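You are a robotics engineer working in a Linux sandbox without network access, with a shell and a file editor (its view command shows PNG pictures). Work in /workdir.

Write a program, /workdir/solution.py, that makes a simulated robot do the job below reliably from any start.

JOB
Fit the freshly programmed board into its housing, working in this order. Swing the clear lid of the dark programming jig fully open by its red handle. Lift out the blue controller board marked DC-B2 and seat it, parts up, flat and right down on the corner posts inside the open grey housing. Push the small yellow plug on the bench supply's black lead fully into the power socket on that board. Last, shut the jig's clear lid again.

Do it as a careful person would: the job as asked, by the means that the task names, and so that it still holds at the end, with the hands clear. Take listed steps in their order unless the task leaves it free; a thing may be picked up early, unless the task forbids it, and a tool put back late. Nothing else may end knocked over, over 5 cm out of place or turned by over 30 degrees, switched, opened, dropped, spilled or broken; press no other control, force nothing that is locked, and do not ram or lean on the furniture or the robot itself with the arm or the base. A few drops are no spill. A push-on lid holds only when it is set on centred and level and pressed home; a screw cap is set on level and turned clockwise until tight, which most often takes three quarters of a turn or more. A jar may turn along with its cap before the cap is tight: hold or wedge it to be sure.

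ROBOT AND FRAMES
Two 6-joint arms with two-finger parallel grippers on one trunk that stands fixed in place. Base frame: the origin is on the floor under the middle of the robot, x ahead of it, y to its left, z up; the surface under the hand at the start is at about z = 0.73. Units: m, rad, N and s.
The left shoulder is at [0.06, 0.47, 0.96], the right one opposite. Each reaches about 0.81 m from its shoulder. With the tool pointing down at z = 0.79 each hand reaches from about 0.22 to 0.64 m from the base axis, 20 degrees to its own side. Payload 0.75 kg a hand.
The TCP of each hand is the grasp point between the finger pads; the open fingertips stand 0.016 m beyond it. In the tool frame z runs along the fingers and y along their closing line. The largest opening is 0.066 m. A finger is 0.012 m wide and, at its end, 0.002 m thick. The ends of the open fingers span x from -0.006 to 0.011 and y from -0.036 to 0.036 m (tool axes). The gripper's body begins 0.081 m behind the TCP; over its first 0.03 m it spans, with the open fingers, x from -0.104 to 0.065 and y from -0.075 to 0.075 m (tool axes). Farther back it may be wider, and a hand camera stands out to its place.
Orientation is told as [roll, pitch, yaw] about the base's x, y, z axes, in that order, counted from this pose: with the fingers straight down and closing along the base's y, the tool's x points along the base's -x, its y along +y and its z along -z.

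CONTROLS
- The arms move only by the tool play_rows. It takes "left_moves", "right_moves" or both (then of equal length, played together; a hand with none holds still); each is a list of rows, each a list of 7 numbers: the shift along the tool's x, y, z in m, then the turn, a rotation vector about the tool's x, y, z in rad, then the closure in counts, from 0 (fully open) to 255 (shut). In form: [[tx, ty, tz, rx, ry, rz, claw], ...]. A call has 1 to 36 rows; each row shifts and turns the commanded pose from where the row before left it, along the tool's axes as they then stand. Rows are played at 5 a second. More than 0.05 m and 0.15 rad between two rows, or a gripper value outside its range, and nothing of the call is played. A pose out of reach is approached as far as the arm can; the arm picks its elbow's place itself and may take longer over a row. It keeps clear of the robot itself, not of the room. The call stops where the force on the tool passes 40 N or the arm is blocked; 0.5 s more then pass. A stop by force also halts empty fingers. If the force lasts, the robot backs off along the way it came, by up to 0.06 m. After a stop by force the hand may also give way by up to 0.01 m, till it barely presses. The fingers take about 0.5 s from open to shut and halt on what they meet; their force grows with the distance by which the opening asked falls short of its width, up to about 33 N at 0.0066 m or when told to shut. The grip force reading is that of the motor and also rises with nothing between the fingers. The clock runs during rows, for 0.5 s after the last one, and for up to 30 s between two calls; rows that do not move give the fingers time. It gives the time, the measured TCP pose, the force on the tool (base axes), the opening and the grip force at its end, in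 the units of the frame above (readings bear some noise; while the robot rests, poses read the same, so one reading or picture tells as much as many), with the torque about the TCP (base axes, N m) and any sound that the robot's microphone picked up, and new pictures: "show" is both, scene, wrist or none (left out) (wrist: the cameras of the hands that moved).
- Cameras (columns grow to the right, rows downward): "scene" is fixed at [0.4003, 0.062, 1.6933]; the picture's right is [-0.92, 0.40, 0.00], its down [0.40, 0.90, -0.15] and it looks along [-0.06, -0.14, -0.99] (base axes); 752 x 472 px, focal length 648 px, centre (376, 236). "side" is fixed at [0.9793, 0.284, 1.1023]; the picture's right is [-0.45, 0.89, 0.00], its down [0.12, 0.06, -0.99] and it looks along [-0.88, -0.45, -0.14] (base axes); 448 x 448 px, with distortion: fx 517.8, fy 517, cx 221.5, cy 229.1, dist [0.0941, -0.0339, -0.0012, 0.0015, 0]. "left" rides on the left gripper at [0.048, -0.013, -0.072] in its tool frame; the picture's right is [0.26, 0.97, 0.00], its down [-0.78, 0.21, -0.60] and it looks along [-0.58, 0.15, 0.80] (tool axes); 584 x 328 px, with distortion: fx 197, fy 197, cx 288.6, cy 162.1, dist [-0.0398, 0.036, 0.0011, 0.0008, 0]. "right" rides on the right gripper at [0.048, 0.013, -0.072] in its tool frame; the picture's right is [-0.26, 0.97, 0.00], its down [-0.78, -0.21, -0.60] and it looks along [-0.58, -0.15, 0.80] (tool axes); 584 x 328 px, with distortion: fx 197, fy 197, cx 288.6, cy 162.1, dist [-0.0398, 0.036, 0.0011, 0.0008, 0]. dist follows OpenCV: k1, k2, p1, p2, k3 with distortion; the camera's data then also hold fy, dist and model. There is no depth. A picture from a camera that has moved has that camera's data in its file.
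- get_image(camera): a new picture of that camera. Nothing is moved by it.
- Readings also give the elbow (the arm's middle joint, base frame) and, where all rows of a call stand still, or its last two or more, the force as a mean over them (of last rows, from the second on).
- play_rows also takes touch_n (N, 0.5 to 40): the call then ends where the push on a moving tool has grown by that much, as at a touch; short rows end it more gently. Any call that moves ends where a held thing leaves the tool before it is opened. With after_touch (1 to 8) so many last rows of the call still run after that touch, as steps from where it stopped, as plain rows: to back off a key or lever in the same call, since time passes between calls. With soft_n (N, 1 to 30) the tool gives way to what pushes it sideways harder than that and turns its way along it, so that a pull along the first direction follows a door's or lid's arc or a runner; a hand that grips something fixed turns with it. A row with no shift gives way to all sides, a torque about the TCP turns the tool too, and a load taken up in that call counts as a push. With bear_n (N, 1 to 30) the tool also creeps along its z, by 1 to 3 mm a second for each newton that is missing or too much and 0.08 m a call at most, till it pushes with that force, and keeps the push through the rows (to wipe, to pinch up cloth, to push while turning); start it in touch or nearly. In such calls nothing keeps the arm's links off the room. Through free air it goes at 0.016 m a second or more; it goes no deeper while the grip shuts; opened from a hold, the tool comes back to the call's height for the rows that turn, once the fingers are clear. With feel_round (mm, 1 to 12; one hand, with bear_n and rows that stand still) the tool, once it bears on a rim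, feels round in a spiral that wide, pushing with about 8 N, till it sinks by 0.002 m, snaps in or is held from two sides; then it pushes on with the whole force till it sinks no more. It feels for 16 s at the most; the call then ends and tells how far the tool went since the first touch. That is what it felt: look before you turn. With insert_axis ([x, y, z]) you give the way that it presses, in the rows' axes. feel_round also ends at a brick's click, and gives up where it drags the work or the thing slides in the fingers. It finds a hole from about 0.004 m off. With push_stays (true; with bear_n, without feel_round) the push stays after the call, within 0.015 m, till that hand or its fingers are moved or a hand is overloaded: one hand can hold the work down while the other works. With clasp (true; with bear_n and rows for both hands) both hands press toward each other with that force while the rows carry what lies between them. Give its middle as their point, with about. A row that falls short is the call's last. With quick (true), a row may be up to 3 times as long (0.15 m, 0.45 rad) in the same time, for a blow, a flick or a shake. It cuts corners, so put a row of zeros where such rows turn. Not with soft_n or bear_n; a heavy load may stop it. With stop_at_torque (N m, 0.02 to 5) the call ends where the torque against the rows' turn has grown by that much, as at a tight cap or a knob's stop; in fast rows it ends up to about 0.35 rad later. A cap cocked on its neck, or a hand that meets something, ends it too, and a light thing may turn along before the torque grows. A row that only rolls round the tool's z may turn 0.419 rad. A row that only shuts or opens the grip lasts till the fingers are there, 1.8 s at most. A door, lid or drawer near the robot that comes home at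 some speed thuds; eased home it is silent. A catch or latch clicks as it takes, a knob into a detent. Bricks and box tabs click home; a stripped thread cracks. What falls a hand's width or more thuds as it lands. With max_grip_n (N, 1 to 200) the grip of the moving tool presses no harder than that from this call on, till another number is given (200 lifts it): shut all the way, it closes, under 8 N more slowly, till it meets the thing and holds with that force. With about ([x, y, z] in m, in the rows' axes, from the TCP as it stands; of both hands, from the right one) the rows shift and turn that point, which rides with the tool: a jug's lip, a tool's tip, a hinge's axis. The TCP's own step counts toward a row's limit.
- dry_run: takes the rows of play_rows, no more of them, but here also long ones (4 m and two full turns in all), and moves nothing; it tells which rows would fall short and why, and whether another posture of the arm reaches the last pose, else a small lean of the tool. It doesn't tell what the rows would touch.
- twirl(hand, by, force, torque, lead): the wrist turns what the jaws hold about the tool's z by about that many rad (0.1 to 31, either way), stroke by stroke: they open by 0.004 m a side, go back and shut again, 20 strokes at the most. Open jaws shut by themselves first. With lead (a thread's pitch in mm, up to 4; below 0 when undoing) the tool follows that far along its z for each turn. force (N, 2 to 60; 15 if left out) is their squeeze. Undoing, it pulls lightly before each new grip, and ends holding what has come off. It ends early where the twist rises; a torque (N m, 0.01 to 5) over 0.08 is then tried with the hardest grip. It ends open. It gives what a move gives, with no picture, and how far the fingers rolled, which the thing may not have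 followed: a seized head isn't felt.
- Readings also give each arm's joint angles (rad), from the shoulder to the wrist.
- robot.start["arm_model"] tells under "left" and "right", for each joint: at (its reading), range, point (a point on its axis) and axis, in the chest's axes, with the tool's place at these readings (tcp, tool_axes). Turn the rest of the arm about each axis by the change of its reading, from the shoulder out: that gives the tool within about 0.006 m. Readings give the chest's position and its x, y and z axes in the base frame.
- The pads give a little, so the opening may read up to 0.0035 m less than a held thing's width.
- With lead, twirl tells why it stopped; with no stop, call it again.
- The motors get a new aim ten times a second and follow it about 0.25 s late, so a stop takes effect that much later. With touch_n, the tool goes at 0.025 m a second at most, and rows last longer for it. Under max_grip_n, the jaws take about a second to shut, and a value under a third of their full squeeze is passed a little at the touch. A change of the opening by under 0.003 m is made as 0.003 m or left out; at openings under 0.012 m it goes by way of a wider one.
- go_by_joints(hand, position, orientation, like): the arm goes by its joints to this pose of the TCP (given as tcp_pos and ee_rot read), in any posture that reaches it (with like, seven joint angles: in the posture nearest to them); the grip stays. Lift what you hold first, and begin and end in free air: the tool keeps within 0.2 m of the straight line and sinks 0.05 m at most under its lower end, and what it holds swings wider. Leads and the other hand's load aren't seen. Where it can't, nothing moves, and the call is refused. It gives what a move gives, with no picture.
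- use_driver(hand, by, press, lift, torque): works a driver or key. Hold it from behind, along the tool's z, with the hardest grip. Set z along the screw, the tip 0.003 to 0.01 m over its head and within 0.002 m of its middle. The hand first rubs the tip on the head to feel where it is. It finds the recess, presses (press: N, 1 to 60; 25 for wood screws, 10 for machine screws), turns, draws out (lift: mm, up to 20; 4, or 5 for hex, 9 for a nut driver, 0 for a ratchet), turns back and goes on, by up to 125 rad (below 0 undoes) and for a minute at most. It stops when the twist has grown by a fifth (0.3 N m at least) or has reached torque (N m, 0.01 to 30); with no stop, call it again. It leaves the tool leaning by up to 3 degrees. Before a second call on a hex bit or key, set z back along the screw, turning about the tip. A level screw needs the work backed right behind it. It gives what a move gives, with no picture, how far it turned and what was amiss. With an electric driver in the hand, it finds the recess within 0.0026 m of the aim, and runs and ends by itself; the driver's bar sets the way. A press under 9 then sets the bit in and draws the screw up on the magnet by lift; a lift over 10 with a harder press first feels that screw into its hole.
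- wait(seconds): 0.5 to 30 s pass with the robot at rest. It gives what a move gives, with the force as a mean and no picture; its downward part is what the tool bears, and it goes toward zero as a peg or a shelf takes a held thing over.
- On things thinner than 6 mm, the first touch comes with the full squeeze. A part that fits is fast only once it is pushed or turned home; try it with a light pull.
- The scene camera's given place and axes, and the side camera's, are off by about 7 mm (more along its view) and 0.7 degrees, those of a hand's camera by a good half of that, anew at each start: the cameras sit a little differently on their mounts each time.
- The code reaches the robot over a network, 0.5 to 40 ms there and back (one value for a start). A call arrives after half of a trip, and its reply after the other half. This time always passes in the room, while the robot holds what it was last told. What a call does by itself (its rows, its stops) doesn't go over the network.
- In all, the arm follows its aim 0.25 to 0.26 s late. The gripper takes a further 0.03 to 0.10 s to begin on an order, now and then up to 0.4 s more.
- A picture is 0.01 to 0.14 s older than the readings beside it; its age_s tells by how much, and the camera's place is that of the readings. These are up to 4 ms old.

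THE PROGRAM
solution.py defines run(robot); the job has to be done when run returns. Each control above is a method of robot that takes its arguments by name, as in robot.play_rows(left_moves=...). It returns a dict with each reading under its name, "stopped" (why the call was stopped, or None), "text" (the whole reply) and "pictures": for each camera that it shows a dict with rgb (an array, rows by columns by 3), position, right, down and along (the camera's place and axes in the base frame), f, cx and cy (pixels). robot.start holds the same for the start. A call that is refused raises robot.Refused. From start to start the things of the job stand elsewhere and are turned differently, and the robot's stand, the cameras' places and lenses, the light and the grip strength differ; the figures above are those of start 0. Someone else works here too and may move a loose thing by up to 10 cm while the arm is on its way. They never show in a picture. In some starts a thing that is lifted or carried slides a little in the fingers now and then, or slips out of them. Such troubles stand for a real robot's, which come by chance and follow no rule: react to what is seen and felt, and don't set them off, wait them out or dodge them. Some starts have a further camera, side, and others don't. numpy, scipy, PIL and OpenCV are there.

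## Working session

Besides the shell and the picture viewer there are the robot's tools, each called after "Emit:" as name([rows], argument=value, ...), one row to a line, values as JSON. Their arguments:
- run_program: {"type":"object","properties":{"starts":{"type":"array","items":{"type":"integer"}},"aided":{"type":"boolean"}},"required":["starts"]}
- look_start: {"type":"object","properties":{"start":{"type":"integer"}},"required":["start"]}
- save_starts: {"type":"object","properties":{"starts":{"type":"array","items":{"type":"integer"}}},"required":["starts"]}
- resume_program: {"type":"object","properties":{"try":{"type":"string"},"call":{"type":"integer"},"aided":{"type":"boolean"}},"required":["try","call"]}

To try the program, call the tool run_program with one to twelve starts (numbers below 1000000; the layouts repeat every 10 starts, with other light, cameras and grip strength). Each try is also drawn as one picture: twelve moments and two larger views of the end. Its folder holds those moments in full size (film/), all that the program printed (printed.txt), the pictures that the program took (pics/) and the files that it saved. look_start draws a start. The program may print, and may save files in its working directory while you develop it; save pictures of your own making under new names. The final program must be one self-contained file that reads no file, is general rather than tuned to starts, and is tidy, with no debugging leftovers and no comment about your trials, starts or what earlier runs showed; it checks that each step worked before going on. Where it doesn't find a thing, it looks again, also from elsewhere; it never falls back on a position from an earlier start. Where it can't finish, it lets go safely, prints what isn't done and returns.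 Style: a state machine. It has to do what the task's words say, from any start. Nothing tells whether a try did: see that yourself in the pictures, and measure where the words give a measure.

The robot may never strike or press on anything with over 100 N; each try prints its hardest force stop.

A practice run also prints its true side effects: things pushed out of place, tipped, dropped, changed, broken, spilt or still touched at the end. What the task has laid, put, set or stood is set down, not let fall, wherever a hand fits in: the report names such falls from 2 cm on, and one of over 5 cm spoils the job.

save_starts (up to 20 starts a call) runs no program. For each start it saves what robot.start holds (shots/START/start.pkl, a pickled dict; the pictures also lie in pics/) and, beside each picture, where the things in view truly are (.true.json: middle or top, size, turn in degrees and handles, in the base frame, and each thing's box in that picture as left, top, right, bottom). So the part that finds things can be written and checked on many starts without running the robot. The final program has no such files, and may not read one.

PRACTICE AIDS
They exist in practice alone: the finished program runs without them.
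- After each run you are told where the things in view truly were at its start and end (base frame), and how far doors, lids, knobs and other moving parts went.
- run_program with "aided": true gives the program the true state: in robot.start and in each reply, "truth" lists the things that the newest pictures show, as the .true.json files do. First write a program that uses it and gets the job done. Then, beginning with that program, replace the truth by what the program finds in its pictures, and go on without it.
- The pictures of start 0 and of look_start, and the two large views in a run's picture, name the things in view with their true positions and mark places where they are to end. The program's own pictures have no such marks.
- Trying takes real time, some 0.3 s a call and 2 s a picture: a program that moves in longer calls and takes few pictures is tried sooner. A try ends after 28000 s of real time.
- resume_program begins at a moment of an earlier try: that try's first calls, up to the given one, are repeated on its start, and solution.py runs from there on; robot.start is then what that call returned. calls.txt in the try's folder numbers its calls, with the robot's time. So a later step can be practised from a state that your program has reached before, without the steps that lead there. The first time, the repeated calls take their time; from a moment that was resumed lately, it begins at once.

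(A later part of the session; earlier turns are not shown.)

```bash
cd /workdir; ls -R runs/002_start0 | head -50; cut -c1-220 runs/002_start0/printed.txt | head -130; head -20 runs/002_start0/calls.txt
```

```text
runs/002_start0:
calls.txt
film
film.png
pics
printed.txt
solution.py

runs/002_start0/film:
00_0s.png
01_5s.png
02_10s.png
03_21s.png
04_26s.png
05_31s.png
06_36s.png
07_41s.png
08_46s.png
09_54s.png
10_60s.png
11_60s.png

runs/002_start0/pics:
000_left.json
000_left.png
000_right.json
000_right.png
000_scene.json
000_scene.png
000_side.json
000_side.png
072_left.json
072_left.png
072_scene.json
072_scene.png
074_left.json
074_left.png
076_left.json
076_left.png
079_left.json
079_left.png
082_left.json
082_left.png
/workdir/runs/002_start0 ['.link', 'solution.py', 'printed.txt', 'pics'] True 3.13.15 (main, Aug  5 2026, 12:25:43) [GCC 15.3.0] ['Refused', 'start']
start 0.0 None [0.2772, 0.0863, 1.0859] [0.011, 0.005, 0.0] [0.6, -0.3, 0.8] 0.0659 0.1 [1.056, 0.314, 0.0, 1.059, 0.0, 1.78, 1.054]
dict_keys(['stopped', 'text', 'clock', 'left_tcp_pos', 'left_ee_rot', 'left_wrist_force', 'left_torque', 'left_width', 'left_grip_force', 'left_joint angles', 'left_elbow', 'right_tcp_pos', 'right_ee_rot', 'right_wrist_f
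zero 1.0 None [0.2774, 0.0864, 1.0859] [0.012, 0.005, 0.0] [-2.5, 3.9, -3.4] 0.0659 0.0 [1.056, 0.314, 0.0, 1.059, -0.002, 1.78, 1.054]
clock: 1.0
left_tcp_pos: [0.2774, 0.0864, 1.0859]
left_ee_rot: [0.012, 0.005, 0.0]
left_wrist_force: [-2.5, 3.9, -3.4]
left_mean force: [-1.36, 3.21, -2.86]
left_torque: [-0.39, -0.09, 0.0]
left_width: 0.0659
left_grip_force: 0.0
left_joint angles: [1.056, 0.314, 0.0, 1.059, -0.002, 1.78, 1.054]
left_elbow: [0.1339, 0.34, 1.227]
right_tcp_pos: [0.2604, -0.1272, 1.0867]
right_ee_rot: [-0.008, 0.007, 0.0]
right_wrist_force: [-0.1, -0.2, -0.8]
right_mean force: [-0.46, -0.36, -0.42]
right_torque: [0.03, -0.16, -0.05]
right_width: 0.0659
right_grip_force: 0.0
right_joint angles: [1.04, 0.141, 0.0, 1.302, 0.002, 1.707, 1.04]
right_elbow: [0.1109, -0.382, 1.2491]
left joints allow a turn about the tool's z of: [4.014, -1.92]
chest position: [-0.0001, -0.0, 0.9599]
chest axes: [[1.0, 0.0, 0.0], [0.0, 1.0, 0.0], [0.0, 0.0, 1.0]]
dict_keys(['stopped', 'text', 'clock', 'left_tcp_pos', 'left_ee_rot', 'left_wrist_force', 'left_mean force', 'left_torque', 'left_width', 'left_grip_force', 'left_joint angles', 'left_elbow', 'right_tcp_pos', 'right_ee_r
zero 1.9 None [0.2774, 0.0864, 1.086] [0.012, 0.005, 0.0] [-1.4, 3.2, -3.5] 0.0659 0.1 [1.056, 0.314, 0.0, 1.059, -0.002, 1.78, 1.054]
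zero 2.9 None [0.2774, 0.0864, 1.086] [0.012, 0.005, 0.0] [-1.8, 3.5, -3.7] 0.0659 0.0 [1.056, 0.314, 0.0, 1.059, -0.002, 1.782, 1.054]
zero 3.8 None [0.2774, 0.0864, 1.086] [0.012, 0.005, 0.0] [-1.8, 3.3, -2.9] 0.0659 0.2 [1.056, 0.314, 0.0, 1.059, -0.002, 1.782, 1.054]
x+.08 5.1 None [0.354, 0.0868, 1.0891] [0.007, 0.003, 0.0] [-16.4, 20.5, -14.2] 0.0659 0.1 [0.916, 0.522, 0.0, 0.714, -0.002, 1.915, 0.916]
zero 6.1 None [0.3548, 0.0865, 1.0898] [0.005, 0.001, 0.0] [-16.2, 20.1, -13.7] 0.0659 0.0 [0.916, 0.525, 0.0, 0.705, -0.002, 1.916, 0.915]
zero 7.0 None [0.3549, 0.0865, 1.0898] [0.005, 0.001, 0.0] [-15.7, 18.9, -12.7] 0.0659 0.1 [0.916, 0.527, 0.0, 0.705, -0.002, 1.916, 0.915]
zero 7.9 None [0.355, 0.0865, 1.0899] [0.005, 0.001, 0.0] [-13.5, 16.8, -11.1] 0.0659 0.0 [0.916, 0.527, 0.0, 0.703, -0.002, 1.916, 0.915]
x+.001 8.7 None [0.3561, 0.0865, 1.0894] [0.007, 0.003, 0.0] [-17.2, 21.0, -14.8] 0.0659 0.0 [0.915, 0.532, 0.0, 0.695, -0.002, 1.922, 0.913]
x+.001 9.4 None [0.3573, 0.0865, 1.0894] [0.007, 0.003, 0.0] [-18.2, 21.3, -15.1] 0.0659 0.0 [0.911, 0.538, 0.0, 0.688, -0.002, 1.925, 0.909]
x+.001 10.2 None [0.3586, 0.0865, 1.0892] [0.007, 0.003, 0.0] [-18.1, 21.6, -15.6] 0.0659 0.0 [0.909, 0.543, 0.0, 0.681, -0.002, 1.927, 0.908]
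x+.001 10.9 None [0.3587, 0.0865, 1.0893] [0.007, 0.003, 0.0] [-16.7, 20.6, -14.4] 0.0659 0.1 [0.909, 0.543, 0.0, 0.679, -0.002, 1.929, 0.908]
x+.001 11.6 None [0.3597, 0.0863, 1.089] [0.007, 0.003, 0.0] [-18.5, 21.4, -16.1] 0.0659 0.1 [0.908, 0.548, 0.0, 0.672, -0.002, 1.93, 0.906]
x+.001 12.4 None [0.3607, 0.0864, 1.0888] [0.007, 0.003, 0.0] [-17.1, 21.7, -14.6] 0.0659 0.0 [0.906, 0.552, 0.0, 0.667, -0.002, 1.934, 0.904]
x+.001 13.1 None [0.3621, 0.0865, 1.0896] [0.007, 0.003, 0.0] [-18.1, 20.1, -15.7] 0.0659 0.1 [0.904, 0.557, 0.0, 0.651, -0.002, 1.941, 0.902]
x+.001 13.8 None [0.3633, 0.0861, 1.0895] [0.007, 0.003, 0.0] [-17.8, 21.0, -15.9] 0.0659 0.0 [0.902, 0.564, 0.0, 0.642, -0.002, 1.944, 0.901]
x-.001 14.6 None [0.3634, 0.0861, 1.0896] [0.007, 0.003, 0.0] [-6.2, 6.4, -2.8] 0.0659 0.1 [0.902, 0.564, 0.0, 0.641, -0.002, 1.944, 0.901]
x-.001 15.3 None [0.3633, 0.0863, 1.0884] [0.009, 0.005, 0.0] [6.4, -8.7, 9.9] 0.0659 0.0 [0.902, 0.564, 0.0, 0.642, -0.002, 1.944, 0.901]
x-.001 16.1 None [0.3631, 0.0862, 1.0865] [0.012, 0.007, 0.0] [9.1, -11.4, 10.2] 0.0659 0.0 [0.902, 0.564, 0.0, 0.649, -0.002, 1.943, 0.901]
x-.001 16.8 None [0.363, 0.0862, 1.0863] [0.012, 0.007, 0.0] [8.6, -10.2, 9.8] 0.0659 0.1 [0.902, 0.564, 0.0, 0.651, -0.002, 1.941, 0.901]
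x-.001 17.6 None [0.3629, 0.0857, 1.0801] [0.021, 0.014, -0.001] [15.5, -17.9, 11.9] 0.0659 0.0 [0.904, 0.565, 0.0, 0.672, 0.0, 1.93, 0.901]
x-.001 18.3 None [0.3628, 0.0857, 1.0785] [0.023, 0.016, 0.0] [16.6, -19.9, 12.2] 0.0659 0.0 [0.904, 0.565, 0.0, 0.677, 0.0, 1.927, 0.902]
x-.001 19.0 None [0.3617, 0.0846, 1.0762] [0.026, 0.019, 0.0] [19.5, -21.9, 11.9] 0.0659 0.1 [0.906, 0.565, 0.0, 0.686, 0.0, 1.923, 0.906]
x-.001 19.8 None [0.3611, 0.0845, 1.0741] [0.028, 0.021, 0.0] [20.0, -23.9, 14.0] 0.0659 0.0 [0.908, 0.565, 0.0, 0.693, 0.0, 1.92, 0.906]
x-.001 20.5 None [0.36, 0.0843, 1.073] [0.029, 0.023, 0.0] [20.1, -25.0, 13.6] 0.0659 0.0 [0.909, 0.56, 0.0, 0.705, 0.0, 1.915, 0.908]
x-.001 21.2 None [0.3599, 0.0844, 1.073] [0.029, 0.023, 0.0] [19.9, -23.9, 12.0] 0.0659 0.1 [0.909, 0.56, 0.0, 0.707, 0.0, 1.913, 0.908]
z-.001 22.0 None [0.3591, 0.0847, 1.0723] [0.031, 0.023, 0.0] [20.6, -26.7, 12.1] 0.0659 0.0 [0.911, 0.555, 0.0, 0.717, 0.0, 1.908, 0.909]
z-.001 22.7 None [0.3592, 0.0844, 1.0721] [0.03, 0.023, 0.0] [19.1, -23.4, 13.3] 0.0659 0.1 [0.911, 0.555, 0.0, 0.719, 0.0, 1.904, 0.909]
z-.001 23.5 None [0.3593, 0.0843, 1.0702] [0.032, 0.023, 0.0] [20.3, -25.9, 12.0] 0.0659 0.0 [0.911, 0.553, 0.0, 0.726, 0.0, 1.901, 0.909]
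z-.001 24.2 None [0.3589, 0.0847, 1.0699] [0.03, 0.023, 0.0] [20.3, -25.0, 12.6] 0.0659 0.1 [0.911, 0.55, 0.0, 0.737, 0.0, 1.895, 0.909]
z-.001 24.9 None [0.3585, 0.0851, 1.0683] [0.03, 0.023, 0.0] [19.6, -24.6, 12.5] 0.0659 0.0 [0.911, 0.545, 0.0, 0.749, 0.0, 1.887, 0.909]
z-.001 25.7 None [0.3587, 0.0848, 1.068] [0.03, 0.023, 0.0] [19.1, -22.6, 12.9] 0.0659 0.0 [0.911, 0.543, 0.0, 0.75, 0.0, 1.883, 0.909]
z-.001 26.4 None [0.3587, 0.0846, 1.0668] [0.03, 0.023, 0.0] [19.0, -23.9, 11.9] 0.0659 0.1 [0.911, 0.543, 0.0, 0.756, 0.0, 1.88, 0.909]
z-.001 27.2 None [0.3586, 0.0846, 1.0668] [0.03, 0.023, 0.0] [18.8, -22.0, 12.2] 0.0659 0.2 [0.911, 0.543, 0.0, 0.756, 0.0, 1.88, 0.909]
z+.001 27.9 None [0.3585, 0.0846, 1.0669] [0.03, 0.023, 0.0] [17.7, -21.3, 10.1] 0.0659 0.0 [0.911, 0.543, 0.0, 0.757, 0.0, 1.88, 0.909]
z+.001 28.6 None [0.3584, 0.0846, 1.067] [0.028, 0.023, 0.0] [6.0, -5.8, -1.7] 0.0659 0.1 [0.911, 0.541, 0.0, 0.757, 0.0, 1.878, 0.911]
z+.001 29.4 None [0.3582, 0.0848, 1.0673] [0.03, 0.023, 0.0] [2.6, -2.2, -5.2] 0.0659 0.0 [0.913, 0.541, 0.0, 0.757, 0.0, 1.88, 0.911]
z+.001 30.1 None [0.3579, 0.085, 1.0683] [0.03, 0.023, 0.0] [-2.6, 4.1, -9.1] 0.0659 0.1 [0.913, 0.541, 0.0, 0.754, 0.0, 1.885, 0.911]
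z+.001 30.9 None [0.3576, 0.0853, 1.0712] [0.028, 0.021, 0.0] [-4.4, 5.7, -10.2] 0.0659 0.1 [0.913, 0.541, 0.0, 0.745, 0.0, 1.89, 0.911]
z+.001 31.6 None [0.3575, 0.0855, 1.073] [0.026, 0.019, 0.0] [-4.6, 5.5, -10.0] 0.0659 0.1 [0.913, 0.539, 0.0, 0.74, 0.0, 1.894, 0.911]
z+.001 32.3 None [0.3572, 0.0858, 1.0755] [0.023, 0.017, -0.001] [-7.0, 9.3, -11.3] 0.0659 0.0 [0.913, 0.539, 0.0, 0.731, 0.0, 1.901, 0.911]
z+.001 33.1 None [0.3571, 0.0857, 1.0762] [0.023, 0.017, -0.001] [-5.5, 8.9, -11.1] 0.0659 0.0 [0.913, 0.539, 0.0, 0.73, 0.0, 1.902, 0.911]
z+.001 33.8 None [0.3572, 0.0857, 1.0793] [0.019, 0.016, -0.002] [-3.3, 5.9, -6.8] 0.0659 0.0 [0.913, 0.539, 0.0, 0.721, 0.0, 1.908, 0.911]
z+.001 34.5 None [0.3567, 0.0859, 1.0841] [0.014, 0.01, -0.002] [-10.2, 15.5, -12.7] 0.0659 0.0 [0.913, 0.538, 0.0, 0.703, 0.0, 1.918, 0.911]
y+.001 35.3 None [0.3566, 0.086, 1.0837] [0.016, 0.012, -0.002] [12.6, -16.0, 10.4] 0.0659 0.0 [0.913, 0.539, 0.0, 0.705, 0.0, 1.918, 0.911]
y+.001 36.0 None [0.3565, 0.0866, 1.0825] [0.019, 0.014, -0.001] [14.1, -18.0, 11.6] 0.0659 0.1 [0.913, 0.539, 0.0, 0.709, 0.0, 1.918, 0.911]
y+.001 36.8 None [0.3565, 0.0867, 1.0795] [0.025, 0.019, -0.002] [16.3, -21.7, 12.2] 0.0659 0.1 [0.913, 0.539, 0.0, 0.721, 0.0, 1.913, 0.911]
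y+.001 37.5 None [0.3565, 0.0868, 1.0794] [0.025, 0.019, -0.002] [16.0, -20.6, 12.1] 0.0659 0.1 [0.913, 0.538, 0.0, 0.721, 0.0, 1.913, 0.911]
y+.001 38.2 None [0.3569, 0.0874, 1.0763] [0.028, 0.023, 0.0] [17.8, -24.5, 12.6] 0.0659 0.0 [0.911, 0.538, 0.0, 0.731, 0.0, 1.909, 0.909]
y+.001 39.0 None [0.3565, 0.0888, 1.0759] [0.03, 0.023, 0.0] [19.0, -25.6, 14.4] 0.0659 0.1 [0.909, 0.532, 0.0, 0.742, 0.002, 1.904, 0.909]
y+.001 39.7 None [0.357, 0.0893, 1.0759] [0.03, 0.023, 0.0] [16.6, -21.5, 10.5] 0.0659 0.0 [0.908, 0.532, 0.0, 0.744, 0.002, 1.904, 0.908]
y+.001 40.5 None [0.3567, 0.09, 1.0753] [0.03, 0.023, 0.0] [18.4, -25.7, 14.0] 0.0659 0.0 [0.908, 0.525, 0.0, 0.757, 0.002, 1.897, 0.906]
y-.001 41.2 None [0.3567, 0.0901, 1.0754] [0.03, 0.023, 0.0] [18.3, -24.2, 12.4] 0.0659 0.1 [0.908, 0.525, 0.0, 0.759, 0.002, 1.897, 0.906]
y-.001 41.9 None [0.3567, 0.0902, 1.0755] [0.03, 0.023, 0.0] [2.0, -3.9, -5.4] 0.0659 0.0 [0.908, 0.524, 0.0, 0.759, 0.002, 1.895, 0.906]
y-.001 42.7 None [0.3566, 0.0902, 1.0789] [0.024, 0.019, 0.0] [-5.5, 8.6, -10.3] 0.0659 0.0 [0.908, 0.524, 0.0, 0.749, 0.002, 1.901, 0.906]
y-.001 43.4 None [0.357, 0.0901, 1.0801] [0.021, 0.016, 0.0] [-7.3, 9.3, -11.5] 0.0659 0.1 [0.908, 0.524, 0.0, 0.745, 0.002, 1.901, 0.906]
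y-.001 44.1 None [0.3568, 0.0898, 1.0819] [0.018, 0.014, 0.0] [-8.7, 11.4, -11.0] 0.0659 0.1 [0.908, 0.522, 0.0, 0.738, 0.002, 1.904, 0.906]
y-.001 44.9 None [0.3571, 0.0896, 1.0835] [0.016, 0.012, -0.002] [-9.3, 14.3, -11.2] 0.0659 0.0 [0.908, 0.522, 0.0, 0.733, 0.002, 1.906, 0.906]
y-.001 45.6 None [0.3564, 0.0889, 1.089] [0.007, 0.005, -0.001] [-14.0, 19.5, -15.1] 0.0659 0.1 [0.909, 0.522, 0.0, 0.716, 0.002, 1.915, 0.908]
y-.001 46.4 None [0.3563, 0.0884, 1.09] [0.004, 0.003, -0.002] [-15.2, 20.5, -13.9] 0.0659 0.0 [0.911, 0.522, 0.0, 0.712, 0.002, 1.915, 0.909]
y-.001 47.1 None [0.3565, 0.0878, 1.0909] [0.002, 0.002, 0.0] [-15.7, 20.4, -13.9] 0.0659 0.1 [0.911, 0.525, 0.0, 0.702, 0.002, 1.918, 0.909]
y-.001 48.0 None [0.3564, 0.0869, 1.0909] [0.002, 0.002, 0.0] [-16.2, 22.0, -14.6] 0.0659 0.1 [0.913, 0.529, 0.0, 0.696, 0.002, 1.92, 0.911]
z-.08 49.3 None [0.3571, 0.0846, 0.9954] [0.03, 0.024, 0.0] [16.0, -20.2, 4.2] 0.0659 0.1 [0.913, 0.494, 0.0, 1.08, 0.002, 1.606, 0.913]
clock: 49.3
left_tcp_pos: [0.3571, 0.0846, 0.9954]
left_ee_rot: [0.03, 0.024, 0.0]
left_wrist_force: [16.0, -20.2, 4.2]
left_torque: [0.28, 0.21, -0.02]
left_width: 0.0659
left_grip_force: 0.1
left_joint angles: [0.913, 0.494, 0.0, 1.08, 0.002, 1.606, 0.913]
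left_elbow: [0.179, 0.316, 1.1961]
right_tcp_pos: [0.2604, -0.1274, 1.0866]
right_ee_rot: [-0.008, 0.008, 0.0]
right_wrist_force: [-0.9, -0.3, 0.7]
right_torque: [-0.01, -0.06, -0.02]
right_width: 0.0659
right_grip_force: 0.1
right_joint angles: [1.04, 0.143, 0.0, 1.302, 0.003, 1.709, 1.04]
right_elbow: [0.111, -0.3818, 1.248]
left joints allow a turn about the tool's z of: [3.84, -2.094]
chest position: [-0.0001, -0.0, 0.9599]
chest axes: [[1.0, 0.0, 0.0], [0.0, 1.0, 0.0], [0.0, 0.0, 1.0]]
[{'name': 'programming jig lid', 'centre': [0.487, 0.036, 0.843], 'handles': [[0.445, 0.079, 0.873]], 'moves': 'turns', 'axis': [0.71, 0.71, 0.0], 'pivot': [0.541, -0.018, 0.842], 'now': -0.0, 'shut_open': [0.0, 95.0]}, 
claw 64 50.6 None [0.357, 0.0846, 0.9954] [0.028, 0.023, 0.0] [14.5, -18.5, 4.4] 0.049 0.1 [0.915, 0.49, 0.0, 1.086, 0.002, 1.602, 0.913]
claw 128 52.0 None [0.3567, 0.0845, 0.9956] [0.03, 0.019, 0.0] [9.0, -9.3, -0.1] 0.033 0.0 [0.916, 0.49, 0.0, 1.086, -0.002, 1.602, 0.915]
claw 192 53.3 None [0.3557, 0.0843, 0.9961] [0.028, 0.024, -0.002] [2.3, -2.9, -4.8] 0.016 0.0 [0.916, 0.489, 0.0, 1.086, 0.002, 1.604, 0.915]
claw 220 54.5 None [0.3562, 0.0847, 0.9963] [0.03, 0.021, -0.002] [9.6, -11.3, 0.5] 0.0099 0.1 [0.916, 0.489, 0.0, 1.086, 0.0, 1.604, 0.915]
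claw 240 55.6 None [0.3561, 0.0845, 0.9953] [0.028, 0.019, -0.002] [16.1, -20.5, 3.7] 0.0041 0.0 [0.916, 0.489, 0.0, 1.089, 0.0, 1.599, 0.915]
claw 255 56.7 None [0.3555, 0.0841, 0.9956] [0.026, 0.025, -0.002] [4.4, -7.5, -2.5] 0.0 25.5 [0.916, 0.487, 0.0, 1.089, 0.003, 1.6, 0.915]
claw 0 58.3 None [0.3562, 0.0846, 0.9961] [0.028, 0.019, -0.002] [6.0, -5.6, -3.1] 0.0658 0.1 [0.916, 0.487, 0.0, 1.089, -0.002, 1.6, 0.915]
{'stopped': None, 'text': 'left hand would fall short: row 1 (row 1: the arm is stretched; short by 0.201 m and 0.0 rad; no clear posture reaches the last pose from here)', 'left hand would fall short': 'row 1 (row 1: th
dict_keys(['stopped', 'text', 'taken', 'truth', 'pictures']) taken
clock: 59.9
left_tcp_pos: [0.3562, 0.0846, 0.9965]
left_ee_rot: [0.028, 0.019, -0.002]
left_wrist_force: [4.7, -6.7, -2.0]
left_mean force: [5.29, -6.17, -2.4]
left_torque: [-0.17, -0.02, 0.01]
left_width: 0.0658
left_grip_force: 0.2
left_joint angles: [0.916, 0.487, 0.0, 1.089, -0.002, 1.6, 0.915]
left_elbow: [0.1771, 0.3168, 1.1972]
right_tcp_pos: [0.2604, -0.1274, 1.0866]
1 1.0 s play_rows
2 1.9 s play_rows
3 2.9 s play_rows
4 3.8 s play_rows
5 5.1 s play_rows
6 6.1 s play_rows
7 7.0 s play_rows
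8 7.9 s play_rows
9 8.7 s play_rows
10 9.4 s play_rows
11 10.2 s play_rows
12 10.9 s play_rows
13 11.6 s play_rows
14 12.4 s play_rows
15 13.1 s play_rows
16 13.8 s play_rows
17 14.6 s play_rows
18 15.3 s play_rows
19 16.1 s play_rows
20 16.8 s play_rows
```

```bash
cd /workdir; cat > dev/mont.py <<'E'
import sys
from PIL import Image, ImageDraw
out=sys.argv[1]; cols=int(sys.argv[2]); sc=float(sys.argv[3]); fs=sys.argv[4:]
ims=[Image.open(f).convert('RGB') for f in fs]
ims=[i.resize((int(i.width*sc),int(i.height*sc)),Image.LANCZOS) for i in ims]
w=max(i.width for i in ims); h=max(i.height for i in ims)
W=Image.new('RGB',(w*cols,h*((len(ims)+cols-1)//cols)))
for k,i in enumerate(ims):
    ImageDraw.Draw(i).text((3,3),fs[k][-28:],fill=(255,255,0))
    W.paste(i,((k%cols)*w,(k//cols)*h))
W.save(out)
E
P=runs/002_start0/pics; python3 dev/mont.py view/a.png 2 1.4 $P/072_left.png $P/074_left.png $P/076_left.png $P/079_left.png
```

```text
(no output)
```

View /workdir/view/a.png

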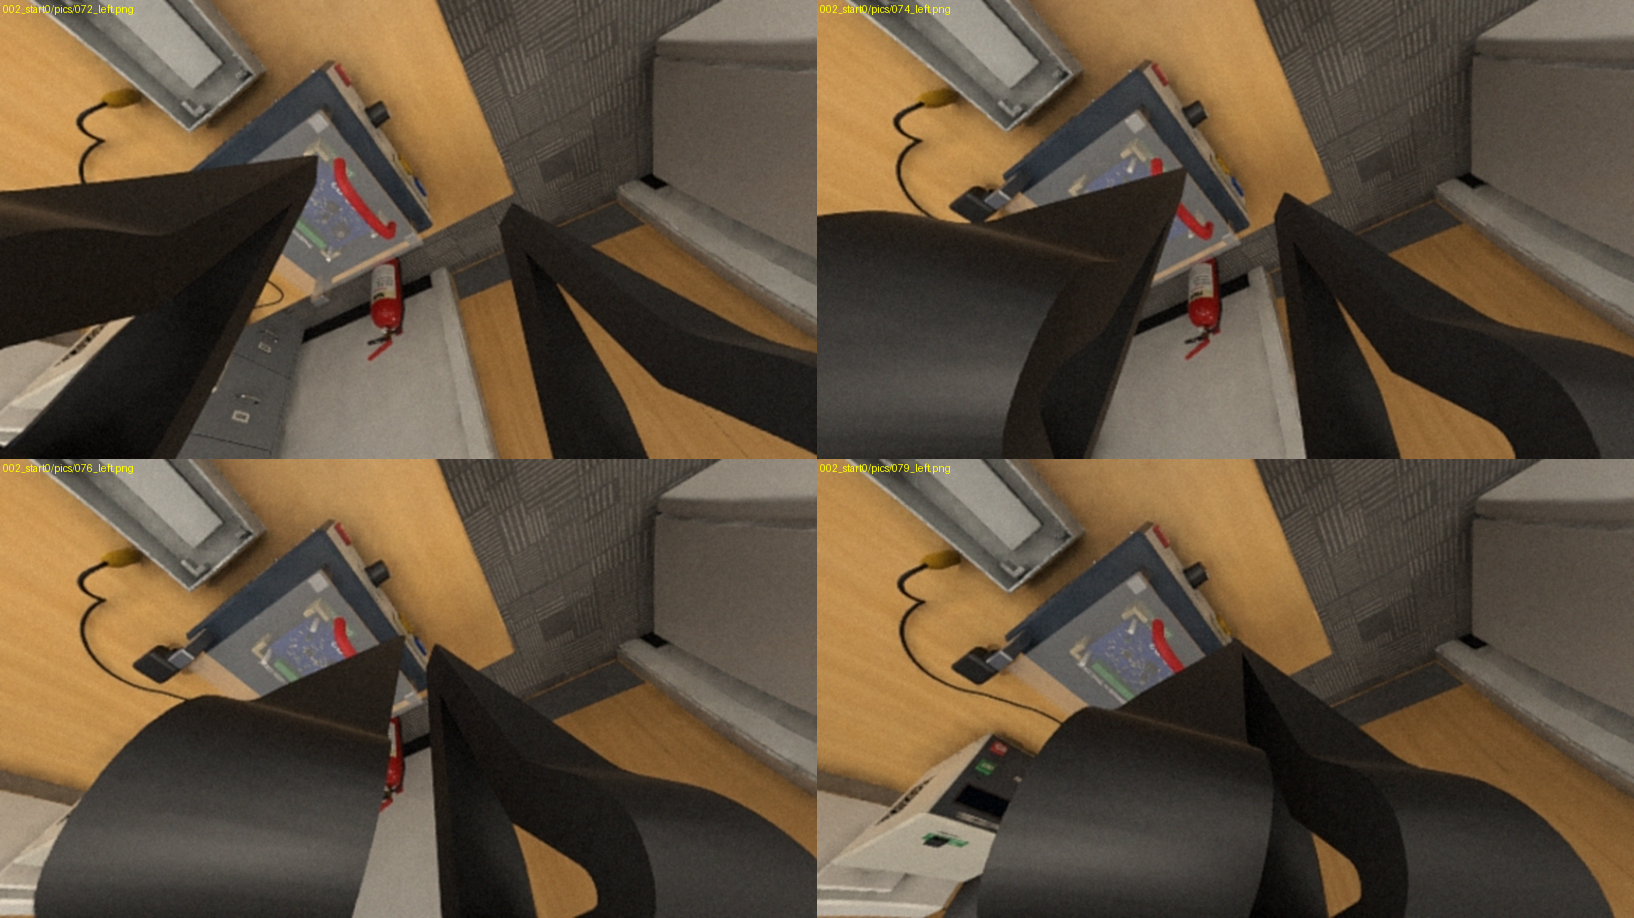

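```bash
cd /workdir; cat > dev/lib.py <<'E'
import numpy as np, pickle
from scipy.spatial.transform import Rotation as Rot
np.set_printoptions(precision=4,suppress=True,linewidth=200)
R0=np.diag([-1.,1,-1]); UP=np.array([0,0,1.])
J6=[0,1,3,4,5,6]
def unit(v): v=np.asarray(v,float); return v/np.linalg.norm(v)
def rot(v): return Rot.from_rotvec(v).as_matrix()
def rv(R): return Rot.from_matrix(R).as_rotvec()
def pose(R,p):
    T=np.eye(4); T[:3,:3]=R; T[:3,3]=p; return T
def inv(T): return pose(T[:3,:3].T,-T[:3,:3].T@T[:3,3])
def about(p,w): R=rot(w); return pose(R,p-R@p)
def read_pose(r,h): return pose(Rot.from_euler('xyz',r[h+'_ee_rot']).as_matrix()@R0,r[h+'_tcp_pos'])
def read_q(r,h): return np.array(r[h+'_joint angles'])[J6]
def tool(p,az,tilt,roll=0):
    """fingers lean by tilt toward azimuth az; roll about the lean direction"""
    R=rot(UP*az)@rot([roll,0,0])@rot([0,-tilt,0])@R0
    return pose(R,p)
class Chain:
    def __init__(s,start,h):
        m=start['arm_model'][h]; c=np.array(start['chest position'])
        c=np.array([0,0,0.96])
        s.q0=np.array(m['at'])[J6]; s.lim=np.array(m['range'])[J6]
        s.pt=np.array(m['point'])[J6]+c; s.ax=np.array([unit(m['axis'][j]) for j in J6])
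        s.T0=pose(Rot.from_matrix(np.array(m['tool_axes']).T).as_matrix(),np.array(m['tcp'])+c)
    def fk(s,q,jac=False):
        T=np.eye(4); P=[];A=[]
        for j in range(6):
            P.append(T[:3,:3]@s.pt[j]+T[:3,3]); A.append(T[:3,:3]@s.ax[j])
            T=T@about(s.pt[j],s.ax[j]*(q[j]-s.q0[j]))
        T=T@s.T0
        if not jac: return T
        P=np.array(P);A=np.array(A)
        return T,np.vstack([np.cross(A,T[:3,3]-P).T,A.T]),P
    def ik(s,T,q):
        q=np.array(q,float)
        for i in range(100):
            F,J,_=s.fk(q,True)
            e=np.r_[T[:3,3]-F[:3,3],0.2*rv(T[:3,:3]@F[:3,:3].T)]
            if np.linalg.norm(e)<1e-6: break
            J[3:]*=0.2
            d=np.linalg.solve(J.T@J+1e-5*np.eye(6),J.T@e)
            q=np.clip(q+d*min(1,0.3/max(abs(d).max(),1e-9)),s.lim[:,0],s.lim[:,1])
        return q,np.linalg.norm(e)
def rows_between(A,B,claw,step=0.03,turn=0.1):
    D=inv(A)@B; w=rv(D[:3,:3]); n=max(1,int(np.ceil(max(np.linalg.norm(D[:3,3])/step,np.linalg.norm(w)/turn))))
    return [pose(A[:3,:3]@rot(w*k/n),A[:3,3]+(B[:3,3]-A[:3,3])*k/n) for k in range(1,n+1)]
class Arm:
    def __init__(s,robot,h,log):
        s.robot=robot; s.h=h; s.r=robot.start; s.ch=Chain(robot.start,h); s.cmd=read_pose(s.r,h); s.claw=0; s.log=log
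    @property
    def T(s): return read_pose(s.r,s.h)
    @property
    def q(s): return read_q(s.r,s.h)
    def play(s,poses,tag='',**kw):
        for i in range(0,len(poses),36):
            rows=[];C=s.cmd
            for P in poses[i:i+36]:
                D=inv(C)@P; rows.append([*map(float,D[:3,3]),*map(float,rv(D[:3,:3])),s.claw]); C=P
            s.r=s.robot.play_rows(**{s.h+'_moves':rows},**kw)
            s.cmd=C
            s.log.append(dict(h=s.h,tag=tag,cmd=C,claw=s.claw,r=s.r))
            if s.r['stopped']:
                print('STOPPED',tag,s.r['stopped']); s.cmd=s.T; break
        return s.r
    def go(s,B,step=0.03,turn=0.1,hold=0,**kw):
        return s.play(rows_between(s.cmd,B,s.claw,step,turn)+[B]*hold,**kw)
    def pic(s,cam=None,tag=''):
        r=s.robot.get_image(camera=cam or s.h); s.log.append(dict(h=s.h,tag=tag,cmd=s.cmd,claw=s.claw,r=dict(s.r,**{'pictures':r['pictures'],'truth':r.get('truth')})))
        return r['pictures'][cam or s.h]
def thing(r,name,key='centre'):
    for t in r.get('truth') or []:
        if t['name']==name and key in t: return t
E
cat > dev/reach.py <<'E'
import sys; sys.path.insert(0,'dev')
from lib import *
st=pickle.load(open('shots/0/start.pkl','rb'))
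ch=Chain(st,'right'); D=np.pi/180
print(np.linalg.norm(np.diff(ch.pt,axis=0),axis=1))
v=unit([1,1,0]);u=unit([-1,1,0])
for name,b in dict(L0=(0.484,0.039),L1=(0.52,0.074),L3=(0.449,0.004),L6=(0.555,0.039)).items():
    b=np.r_[b,0.835]
    for tilt in (20,30,35,40,45):
        q,e=ch.ik(tool(b-0.022*v,45*D,tilt*D),ch.q0); q2,e2=ch.ik(tool(b-0.212*v-0.078*UP,45*D,tilt*D),ch.q0)
        print(name,tilt,q,round(e,4),q2,round(e2,4),ch.fk(q2,True)[2][4])
    piv=b-0.08*u; piv[2]=0.842; hd=piv+0.136*u+0.031*UP
    for tilt,r0 in ((45,0),(50,-20)):
        q=ch.q0
        for a in (0,20,40,60,80,95):
            T=about(piv,v*a*D)@tool(hd,45*D,tilt*D,r0*D); q,e=ch.ik(T,q); print('   lid',tilt,r0,a,T[:3,3],q,round(e,4))
E
python3 dev/reach.py
```

```text
[0.0481 0.3059 0.2    0.1    0.1048]
L0 20 [ 0.8905  0.9535  0.8269 -0.0422  1.0152  0.1203] 0.0 [ 0.9425  0.543   1.9628 -0.1839  0.2962  0.323 ] 0.0 [ 0.2858 -0.1593  0.9448]
L0 30 [ 0.8967  0.8327  1.1129 -0.0885  0.6778  0.1647] 0.0 [ 0.9564  0.5269  2.0882 -1.4535  0.0858  1.6008] 0.0 [ 0.2635 -0.1815  0.9301]
L0 35 [ 0.8998  0.7945  1.2212 -0.1314  0.5227  0.207 ] 0.0 [ 0.964   0.5315  2.1424 -2.4906  0.1691  2.6436] 0.0 [ 0.2531 -0.1919  0.9207]
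L0 40 [ 0.9028  0.7672  1.3142 -0.2077  0.3736  0.283 ] 0.0 [ 0.9716  0.5452  2.1903 -2.7356  0.3062  2.8952] 0.0 [ 0.2433 -0.2017  0.9101]
L0 45 [ 0.9058  0.7499  1.3942 -0.3775  0.2324  0.4528] 0.0 [ 0.9793  0.5681  2.2309 -2.8246  0.4525  2.9919] 0.0 [ 0.2342 -0.2107  0.8983]
   lid 45 0 0 [0.4444 0.0786 0.873 ] [ 1.0057  0.7865  1.1796 -0.379   0.4304  0.5036] 0.0
   lid 45 0 20 [0.4577 0.0653 0.9176] [ 0.8796  0.6977  1.2175  0.4299  0.4321 -0.0782] 0.0
   lid 45 0 40 [0.481  0.042  0.9532] [ 0.7345  0.678   1.215   1.0246  0.6111 -0.4335] 0.0
   lid 45 0 60 [0.5115 0.0115 0.9753] [ 0.5929  0.7308  1.172   1.3744  0.8498 -0.5202] 0.0
   lid 45 0 80 [ 0.5455 -0.0225  0.9813] [ 0.4757  0.8483  1.0906  1.6288  1.0771 -0.4772] 0.0
   lid 45 0 95 [ 0.5708 -0.0478  0.9748] [ 0.4116  0.9698  1.0056  1.8011  1.2199 -0.3978] 0.0
   lid 50 -20 0 [0.4444 0.0786 0.873 ] [ 1.0913  0.8194  1.1909 -1.0295  0.5397  0.8963] 0.0
   lid 50 -20 20 [0.4577 0.0653 0.9176] [ 0.9751  0.6863  1.2538 -0.4139  0.3671  0.5112] 0.0
   lid 50 -20 40 [0.481  0.042  0.9532] [ 0.8257  0.6201  1.2757  0.5257  0.3863 -0.1968] 0.0
   lid 50 -20 60 [0.5115 0.0115 0.9753] [ 0.6651  0.6319  1.2553  1.1134  0.5945 -0.5397] 0.0
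   lid 50 -20 80 [ 0.5455 -0.0225  0.9813] [ 0.5195  0.7199  1.1936  1.4311  0.8421 -0.5906] 0.0
   lid 50 -20 95 [ 0.5708 -0.0478  0.9748] [ 0.4324  0.8281  1.122   1.6083  1.0129 -0.5472] 0.0
L1 20 [ 0.8808  1.1204  0.4919 -0.0347  1.1304  0.1021] 0.0409 [ 0.9227  0.6472  1.7407 -0.1172  0.411   0.2359] 0.0 [ 0.3218 -0.1243  0.9448]
L1 30 [ 0.886   1.089   0.6096 -0.063   0.9233  0.1244] 0.0 [ 0.9334  0.6183  1.8796 -0.5326  0.1456  0.6556] 0.0 [ 0.2995 -0.1466  0.93  ]
L1 35 [ 0.8886  1.0048  0.8084 -0.0894  0.7228  0.1509] 0.0 [ 0.9391  0.6159  1.939  -1.7698  0.0898  1.896 ] 0.0 [ 0.2891 -0.1569  0.9207]
L1 40 [ 0.8911  0.9521  0.9498 -0.1303  0.549   0.1916] 0.0 [ 0.9449  0.6218  1.9916 -2.5772  0.1922  2.7074] 0.0 [ 0.2793 -0.1667  0.9101]
L1 45 [ 0.8936  0.9174  1.0607 -0.2026  0.389   0.2637] 0.0 [ 0.9506  0.6362  2.0367 -2.7742  0.3298  2.9089] 0.0 [ 0.2702 -0.1757  0.8983]
   lid 45 0 0 [0.4804 0.1136 0.873 ] [ 0.9856  1.0074  0.75   -0.2429  0.6238  0.3403] 0.0
   lid 45 0 20 [0.4937 0.1003 0.9176] [0.8701 0.9153 0.8071 0.3198 0.6152 0.0457] 0.0
   lid 45 0 40 [0.517  0.077  0.9532] [ 0.7377  0.8986  0.8023  0.8273  0.7248 -0.1823] 0.0
   lid 45 0 60 [0.5475 0.0465 0.9753] [ 0.6083  0.9606  0.7347  1.2058  0.8932 -0.2539] 0.0
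   lid 45 0 80 [0.5815 0.0125 0.9813] [ 0.5004  1.104   0.5872  1.4971  1.0549 -0.1939] 0.0
   lid 45 0 95 [ 0.6068 -0.0128  0.9748] [ 0.4409  1.2217  0.3873  1.6823  1.138  -0.0703] 0.0391
   lid 50 -20 0 [0.4804 0.1136 0.873 ] [ 1.064   1.0276  0.7802 -0.7772  0.646   0.5825] 0.0
   lid 50 -20 20 [0.4937 0.1003 0.9176] [ 0.9571  0.8898  0.8708 -0.2611  0.5314  0.3367] 0.0
   lid 50 -20 40 [0.517  0.077  0.9532] [ 0.8208  0.825   0.8999  0.3829  0.5423 -0.039 ] 0.0
   lid 50 -20 60 [0.5475 0.0465 0.9753] [ 0.6745  0.8408  0.8708  0.9072  0.6806 -0.2813] 0.0
   lid 50 -20 80 [0.5815 0.0125 0.9813] [ 0.5413  0.9379  0.7801  1.2651  0.8648 -0.3309] 0.0
   lid 50 -20 95 [ 0.6068 -0.0128  0.9748] [ 0.4608  1.0627  0.662   1.4707  0.9924 -0.2788] 0.0
L3 20 [ 0.9005  0.7455  1.2272 -0.0535  0.8235  0.1437] 0.0 [ 0.9655  0.4514  2.1631 -0.3231  0.1939  0.4861] 0.0 [ 0.2508 -0.1943  0.9448]
L3 30 [ 0.9078  0.6681  1.4288 -0.1213  0.5284  0.2102] 0.0 [ 0.9843  0.448   2.2791 -2.3575  0.1404  2.5345] 0.0 [ 0.2285 -0.2165  0.9301]
L3 35 [ 0.9116  0.6426  1.514  -0.1931  0.3852  0.282 ] 0.0 [ 0.9944  0.4605  2.3293 -2.6874  0.2748  2.8736] 0.0 [ 0.2181 -0.2269  0.9207]
L3 40 [ 0.9153  0.6257  1.5899 -0.3472  0.2471  0.4364] 0.0 [ 1.0048  0.4834  2.3731 -2.7939  0.4232  2.9908] 0.0 [ 0.2083 -0.2366  0.9101]
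L3 45 [ 0.919   0.6171  1.6568 -0.8243  0.1287  0.9141] 0.0 [ 1.0154  0.5169  2.4098 -2.8417  0.5773  3.0513] 0.0 [ 0.1992 -0.2457  0.8983]
   lid 45 0 0 [0.4094 0.0436 0.873 ] [ 1.028   0.6308  1.4748 -0.5798  0.3151  0.7294] 0.0
   lid 45 0 20 [0.4227 0.0303 0.9176] [ 0.8895  0.5369  1.5081  0.5734  0.3136 -0.2277] 0.0
   lid 45 0 40 [0.446  0.007  0.9532] [ 0.7291  0.5149  1.5059  1.1993  0.5587 -0.6452] 0.0
   lid 45 0 60 [ 0.4765 -0.0235  0.9753] [ 0.5731  0.5687  1.4683  1.486   0.849  -0.7006] 0.0
   lid 45 0 80 [ 0.5105 -0.0575  0.9813] [ 0.4453  0.6882  1.3989  1.6904  1.1177 -0.6404] 0.0
   lid 45 0 95 [ 0.5358 -0.0828  0.9748] [ 0.3762  0.8095  1.3295  1.8339  1.2904 -0.5565] 0.0
   lid 50 -20 0 [0.4094 0.0436 0.873 ] [ 1.1221  0.6716  1.478  -1.2549  0.506   1.1733] 0.0
   lid 50 -20 20 [0.4227 0.0303 0.9176] [ 0.995   0.5315  1.5338 -0.647   0.2676  0.7648] 0.0
   lid 50 -20 40 [0.446  0.007  0.9532] [ 0.8301  0.4602  1.5535  0.7141  0.2874 -0.3944] 0.0
   lid 50 -20 60 [ 0.4765 -0.0235  0.9753] [ 0.6522  0.4714  1.5351  1.2863  0.5622 -0.7516] 0.0
   lid 50 -20 80 [ 0.5105 -0.0575  0.9813] [ 0.4923  0.5627  1.4805  1.5361  0.8558 -0.7656] 0.0
   lid 50 -20 95 [ 0.5358 -0.0828  0.9748] [ 0.3978  0.6734  1.4186  1.6764  1.0543 -0.7095] 0.0
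L6 20 [ 0.8014  1.2217  0.0349 -0.0054  1.4015  0.015 ] 0.0389 [ 0.8084  0.6383  1.7594 -0.0203  0.3957  0.0395] 0.0 [ 0.3568 -0.1593  0.9448]
L6 30 [ 0.8022  1.0667  0.6539 -0.0107  0.8982  0.0204] 0.0 [ 0.8102  0.6099  1.8985 -0.1118  0.1112  0.1317] 0.0 [ 0.3345 -0.1816  0.93  ]
L6 35 [ 0.8026  0.9887  0.8402 -0.0153  0.7027  0.0249] 0.0 [ 0.8112  0.6078  1.9584  0.4039 -0.0375 -0.3834] 0.0 [ 0.324  -0.192   0.9207]
L6 40 [ 0.8031  0.9385  0.9767 -0.0225  0.5293  0.0321] 0.0 [ 0.8122  0.6141  2.0112  0.095  -0.1817 -0.0738] 0.0 [ 0.3143 -0.2017  0.91  ]
L6 45 [ 0.8035  0.9053  1.0851 -0.0356  0.367   0.0451] 0.0 [ 0.8134  0.6289  2.0562 -3.0543  0.3284  3.0543] 0.0053 [ 0.3052 -0.2107  0.8984]
   lid 45 0 0 [0.5154 0.0786 0.873 ] [ 0.9007  0.9631  0.8369 -0.1523  0.5655  0.2099] 0.0
   lid 45 0 20 [0.5287 0.0653 0.9176] [ 0.7832  0.904   0.8289  0.4222  0.6366 -0.0973] 0.0
   lid 45 0 40 [0.552  0.042  0.9532] [ 0.6514  0.9252  0.7513  0.8577  0.805  -0.2383] 0.0
   lid 45 0 60 [0.5825 0.0115 0.9753] [ 0.5254  1.0391  0.5815  1.1708  0.9977 -0.2065] 0.0
   lid 45 0 80 [ 0.6165 -0.0225  0.9813] [0.4221 1.2217 0.0349 1.3523 1.18   0.1401] 0.1079
   lid 45 0 95 [ 0.6418 -0.0478  0.9748] [ 0.3663  1.182   0.4377  1.6866  1.2047 -0.0941] 0.1291
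   lid 50 -20 0 [0.5154 0.0786 0.873 ] [ 0.9801  0.9667  0.901  -0.7761  0.5465  0.5543] 0.0
   lid 50 -20 20 [0.5287 0.0653 0.9176] [ 0.8697  0.8585  0.9306 -0.1384  0.4863  0.176 ] 0.0
   lid 50 -20 40 [0.552  0.042  0.9532] [ 0.732   0.8272  0.8958  0.4944  0.5815 -0.1867] 0.0
   lid 50 -20 60 [0.5825 0.0115 0.9753] [ 0.5878  0.8824  0.7919  0.9226  0.7715 -0.3159] 0.0
   lid 50 -20 80 [ 0.6165 -0.0225  0.9813] [ 0.4595  1.0341  0.5926  1.2112  0.9716 -0.2559] 0.0
   lid 50 -20 95 [ 0.6418 -0.0478  0.9748] [ 0.3833  1.2217  0.2114  1.3464  1.1055 -0.037 ] 0.0373
```

```bash
cd /workdir; cat > solution.py <<'E'
import sys; sys.path.insert(0,'/workdir/dev')
from lib import *
D=np.pi/180
def run(robot):
    log=[]
    try:
        L=Arm(robot,'left',log); R=Arm(robot,'right',log)
        for A,T in ((L,tool([0.44,0.02,1.0],-45*D,30*D)),(R,tool([0.38,-0.25,0.88],40*D,0*D))):
            A.go(T,hold=2,tag='go',show='wrist')
            q0,_=A.ch.ik(A.cmd,A.q); print(q0,A.q)
            for j in range(6):
                st=0.006
                seq=list(range(1,9))+list(range(7,-9,-1))+list(range(-7,1))
                for k in seq:
                    q=q0.copy(); q[j]+=st*k
                    T=A.ch.fk(q); A.play([T,T,T],tag=f'id{j}')
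            A.go(pose(A.cmd[:3,:3],A.cmd[:3,3]+[-0.1,0.1*(1 if A is L else -1),0.05]))
    finally:
        pickle.dump(dict(start=robot.start,log=log),open('log.pkl','wb'))
E
```

```text
(no output)
```

Emit:
run_program(starts=[0])

```text
start 0: the program ran to its end; ended at 447 s after 388 calls; force stops 0; side effects: none; picture: runs/003_start0/film.png
truly, at the start (base frame, m): programming jig lid middle [0.487, 0.036, 0.843], turned to -0.0 degrees (shut 0.0, open 95.0); controller board middle [0.484, 0.039, 0.823], turned -135.0 degrees; controller housing top [0.375, -0.12, 0.741], turned -135.0 degrees; supply lead plug middle [0.441, -0.17, 0.748], turned -67.0 degrees; programming jig power button middle [0.367, 0.039, 0.758], slid to -0.0 (shut 0.0, open 0.002); firmware dial middle [0.395, 0.078, 0.76], turned to 0.0 degrees (shut 0.0, open 90.0); controller housing middle [0.375, -0.12, 0.746], turned -135.0 degrees; jig test key middle [0.45, 0.121, 0.75], slid to -0.0 (shut 0.0, open 0.002); programming jig middle [0.491, 0.032, 0.788], turned -135.0 degrees; jig program key middle [0.477, 0.148, 0.75], slid to -0.0 (shut 0.0, open 0.002); housing cover middle [0.12, -0.262, 0.734], turned -135.0 degrees; memory chip middle [0.365, -0.314, 0.734], turned -138.0 degrees; memory chip middle [0.333, -0.346, 0.734], turned -135.0 degrees; memory chip middle [0.301, -0.378, 0.734], turned -132.0 degrees; programming jig cord middle [0.537, -0.094, 0.746]; programming jig plug middle [0.558, -0.163, 0.751], turned -135.0 degrees
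truly, at the end (base frame, m): programming jig lid middle [0.487, 0.036, 0.843], turned to -0.0 degrees (shut 0.0, open 95.0); controller board middle [0.484, 0.039, 0.823], turned -135.0 degrees; controller housing top [0.375, -0.12, 0.741], turned -135.0 degrees; supply lead plug middle [0.441, -0.17, 0.748], turned -67.0 degrees; memory chip middle [0.301, -0.378, 0.734], turned -132.0 degrees; memory chip middle [0.333, -0.346, 0.734], turned -135.0 degrees; memory chip middle [0.365, -0.314, 0.734], turned -138.0 degrees; lithium cell middle [0.183, -0.428, 0.739], turned -131.0 degrees; lithium cell middle [0.219, -0.464, 0.739], turned -133.0 degrees; lithium cell middle [0.251, -0.496, 0.739], turned -135.0 degrees; terminal screwdriver middle [0.409, -0.381, 0.738], turned -140.0 degrees; chip erase key middle [0.448, -0.479, 0.762], slid to -0.0 (shut 0.0, open 0.002); housing cover middle [0.12, -0.262, 0.734], turned -135.0 degrees; chip write key middle [0.473, -0.453, 0.762], slid to -0.0 (shut 0.0, open 0.002); charger start key middle [0.358, -0.568, 0.76], slid to -0.0 (shut 0.0, open 0.002); firmware dial middle [0.395, 0.078, 0.76], turned to 0.0 degrees (shut 0.0, open 90.0)
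truly, parts that move: programming jig lid turns from 0 (shut) to 95 (open) degrees: -0 at the start, -0 to -0 on the way, -0 at the end; programming jig power button slides from 0 (shut) to 2 (open) mm: -0 at the start, -0 to -0 on the way, -0 at the end; firmware dial turns from 0 (shut) to 90 (open) degrees: 0 at the start, 0 to 0 on the way, 0 at the end; jig test key slides from 0 (shut) to 2 (open) mm: -0 at the start, -0 to -0 on the way, -0 at the end; jig program key slides from 0 (shut) to 2 (open) mm: -0 at the start, -0 to -0 on the way, -0 at the end; supply output button slides from 0 (shut) to 2 (open) mm: -0 at the start, -0 to -0 on the way, -0 at the end; bench power supply power button slides from 0 (shut) to 2 (open) mm: -0 at the start, -0 to -0 on the way, -0 at the end; chip write key slides from 0 (shut) to 2 (open) mm: -0 at the start, -0 to -0 on the way, -0 at the end
[ 0.8868  0.4774  1.1806 -0.0615  0.964   0.1223] [ 0.887  0.468  1.173 -0.059  0.97   0.127]
[ 0.6023  0.2508  1.8671 -0.0001  1.0245 -0.0967] [ 0.606  0.243  1.861  0.01   1.03  -0.099]
```

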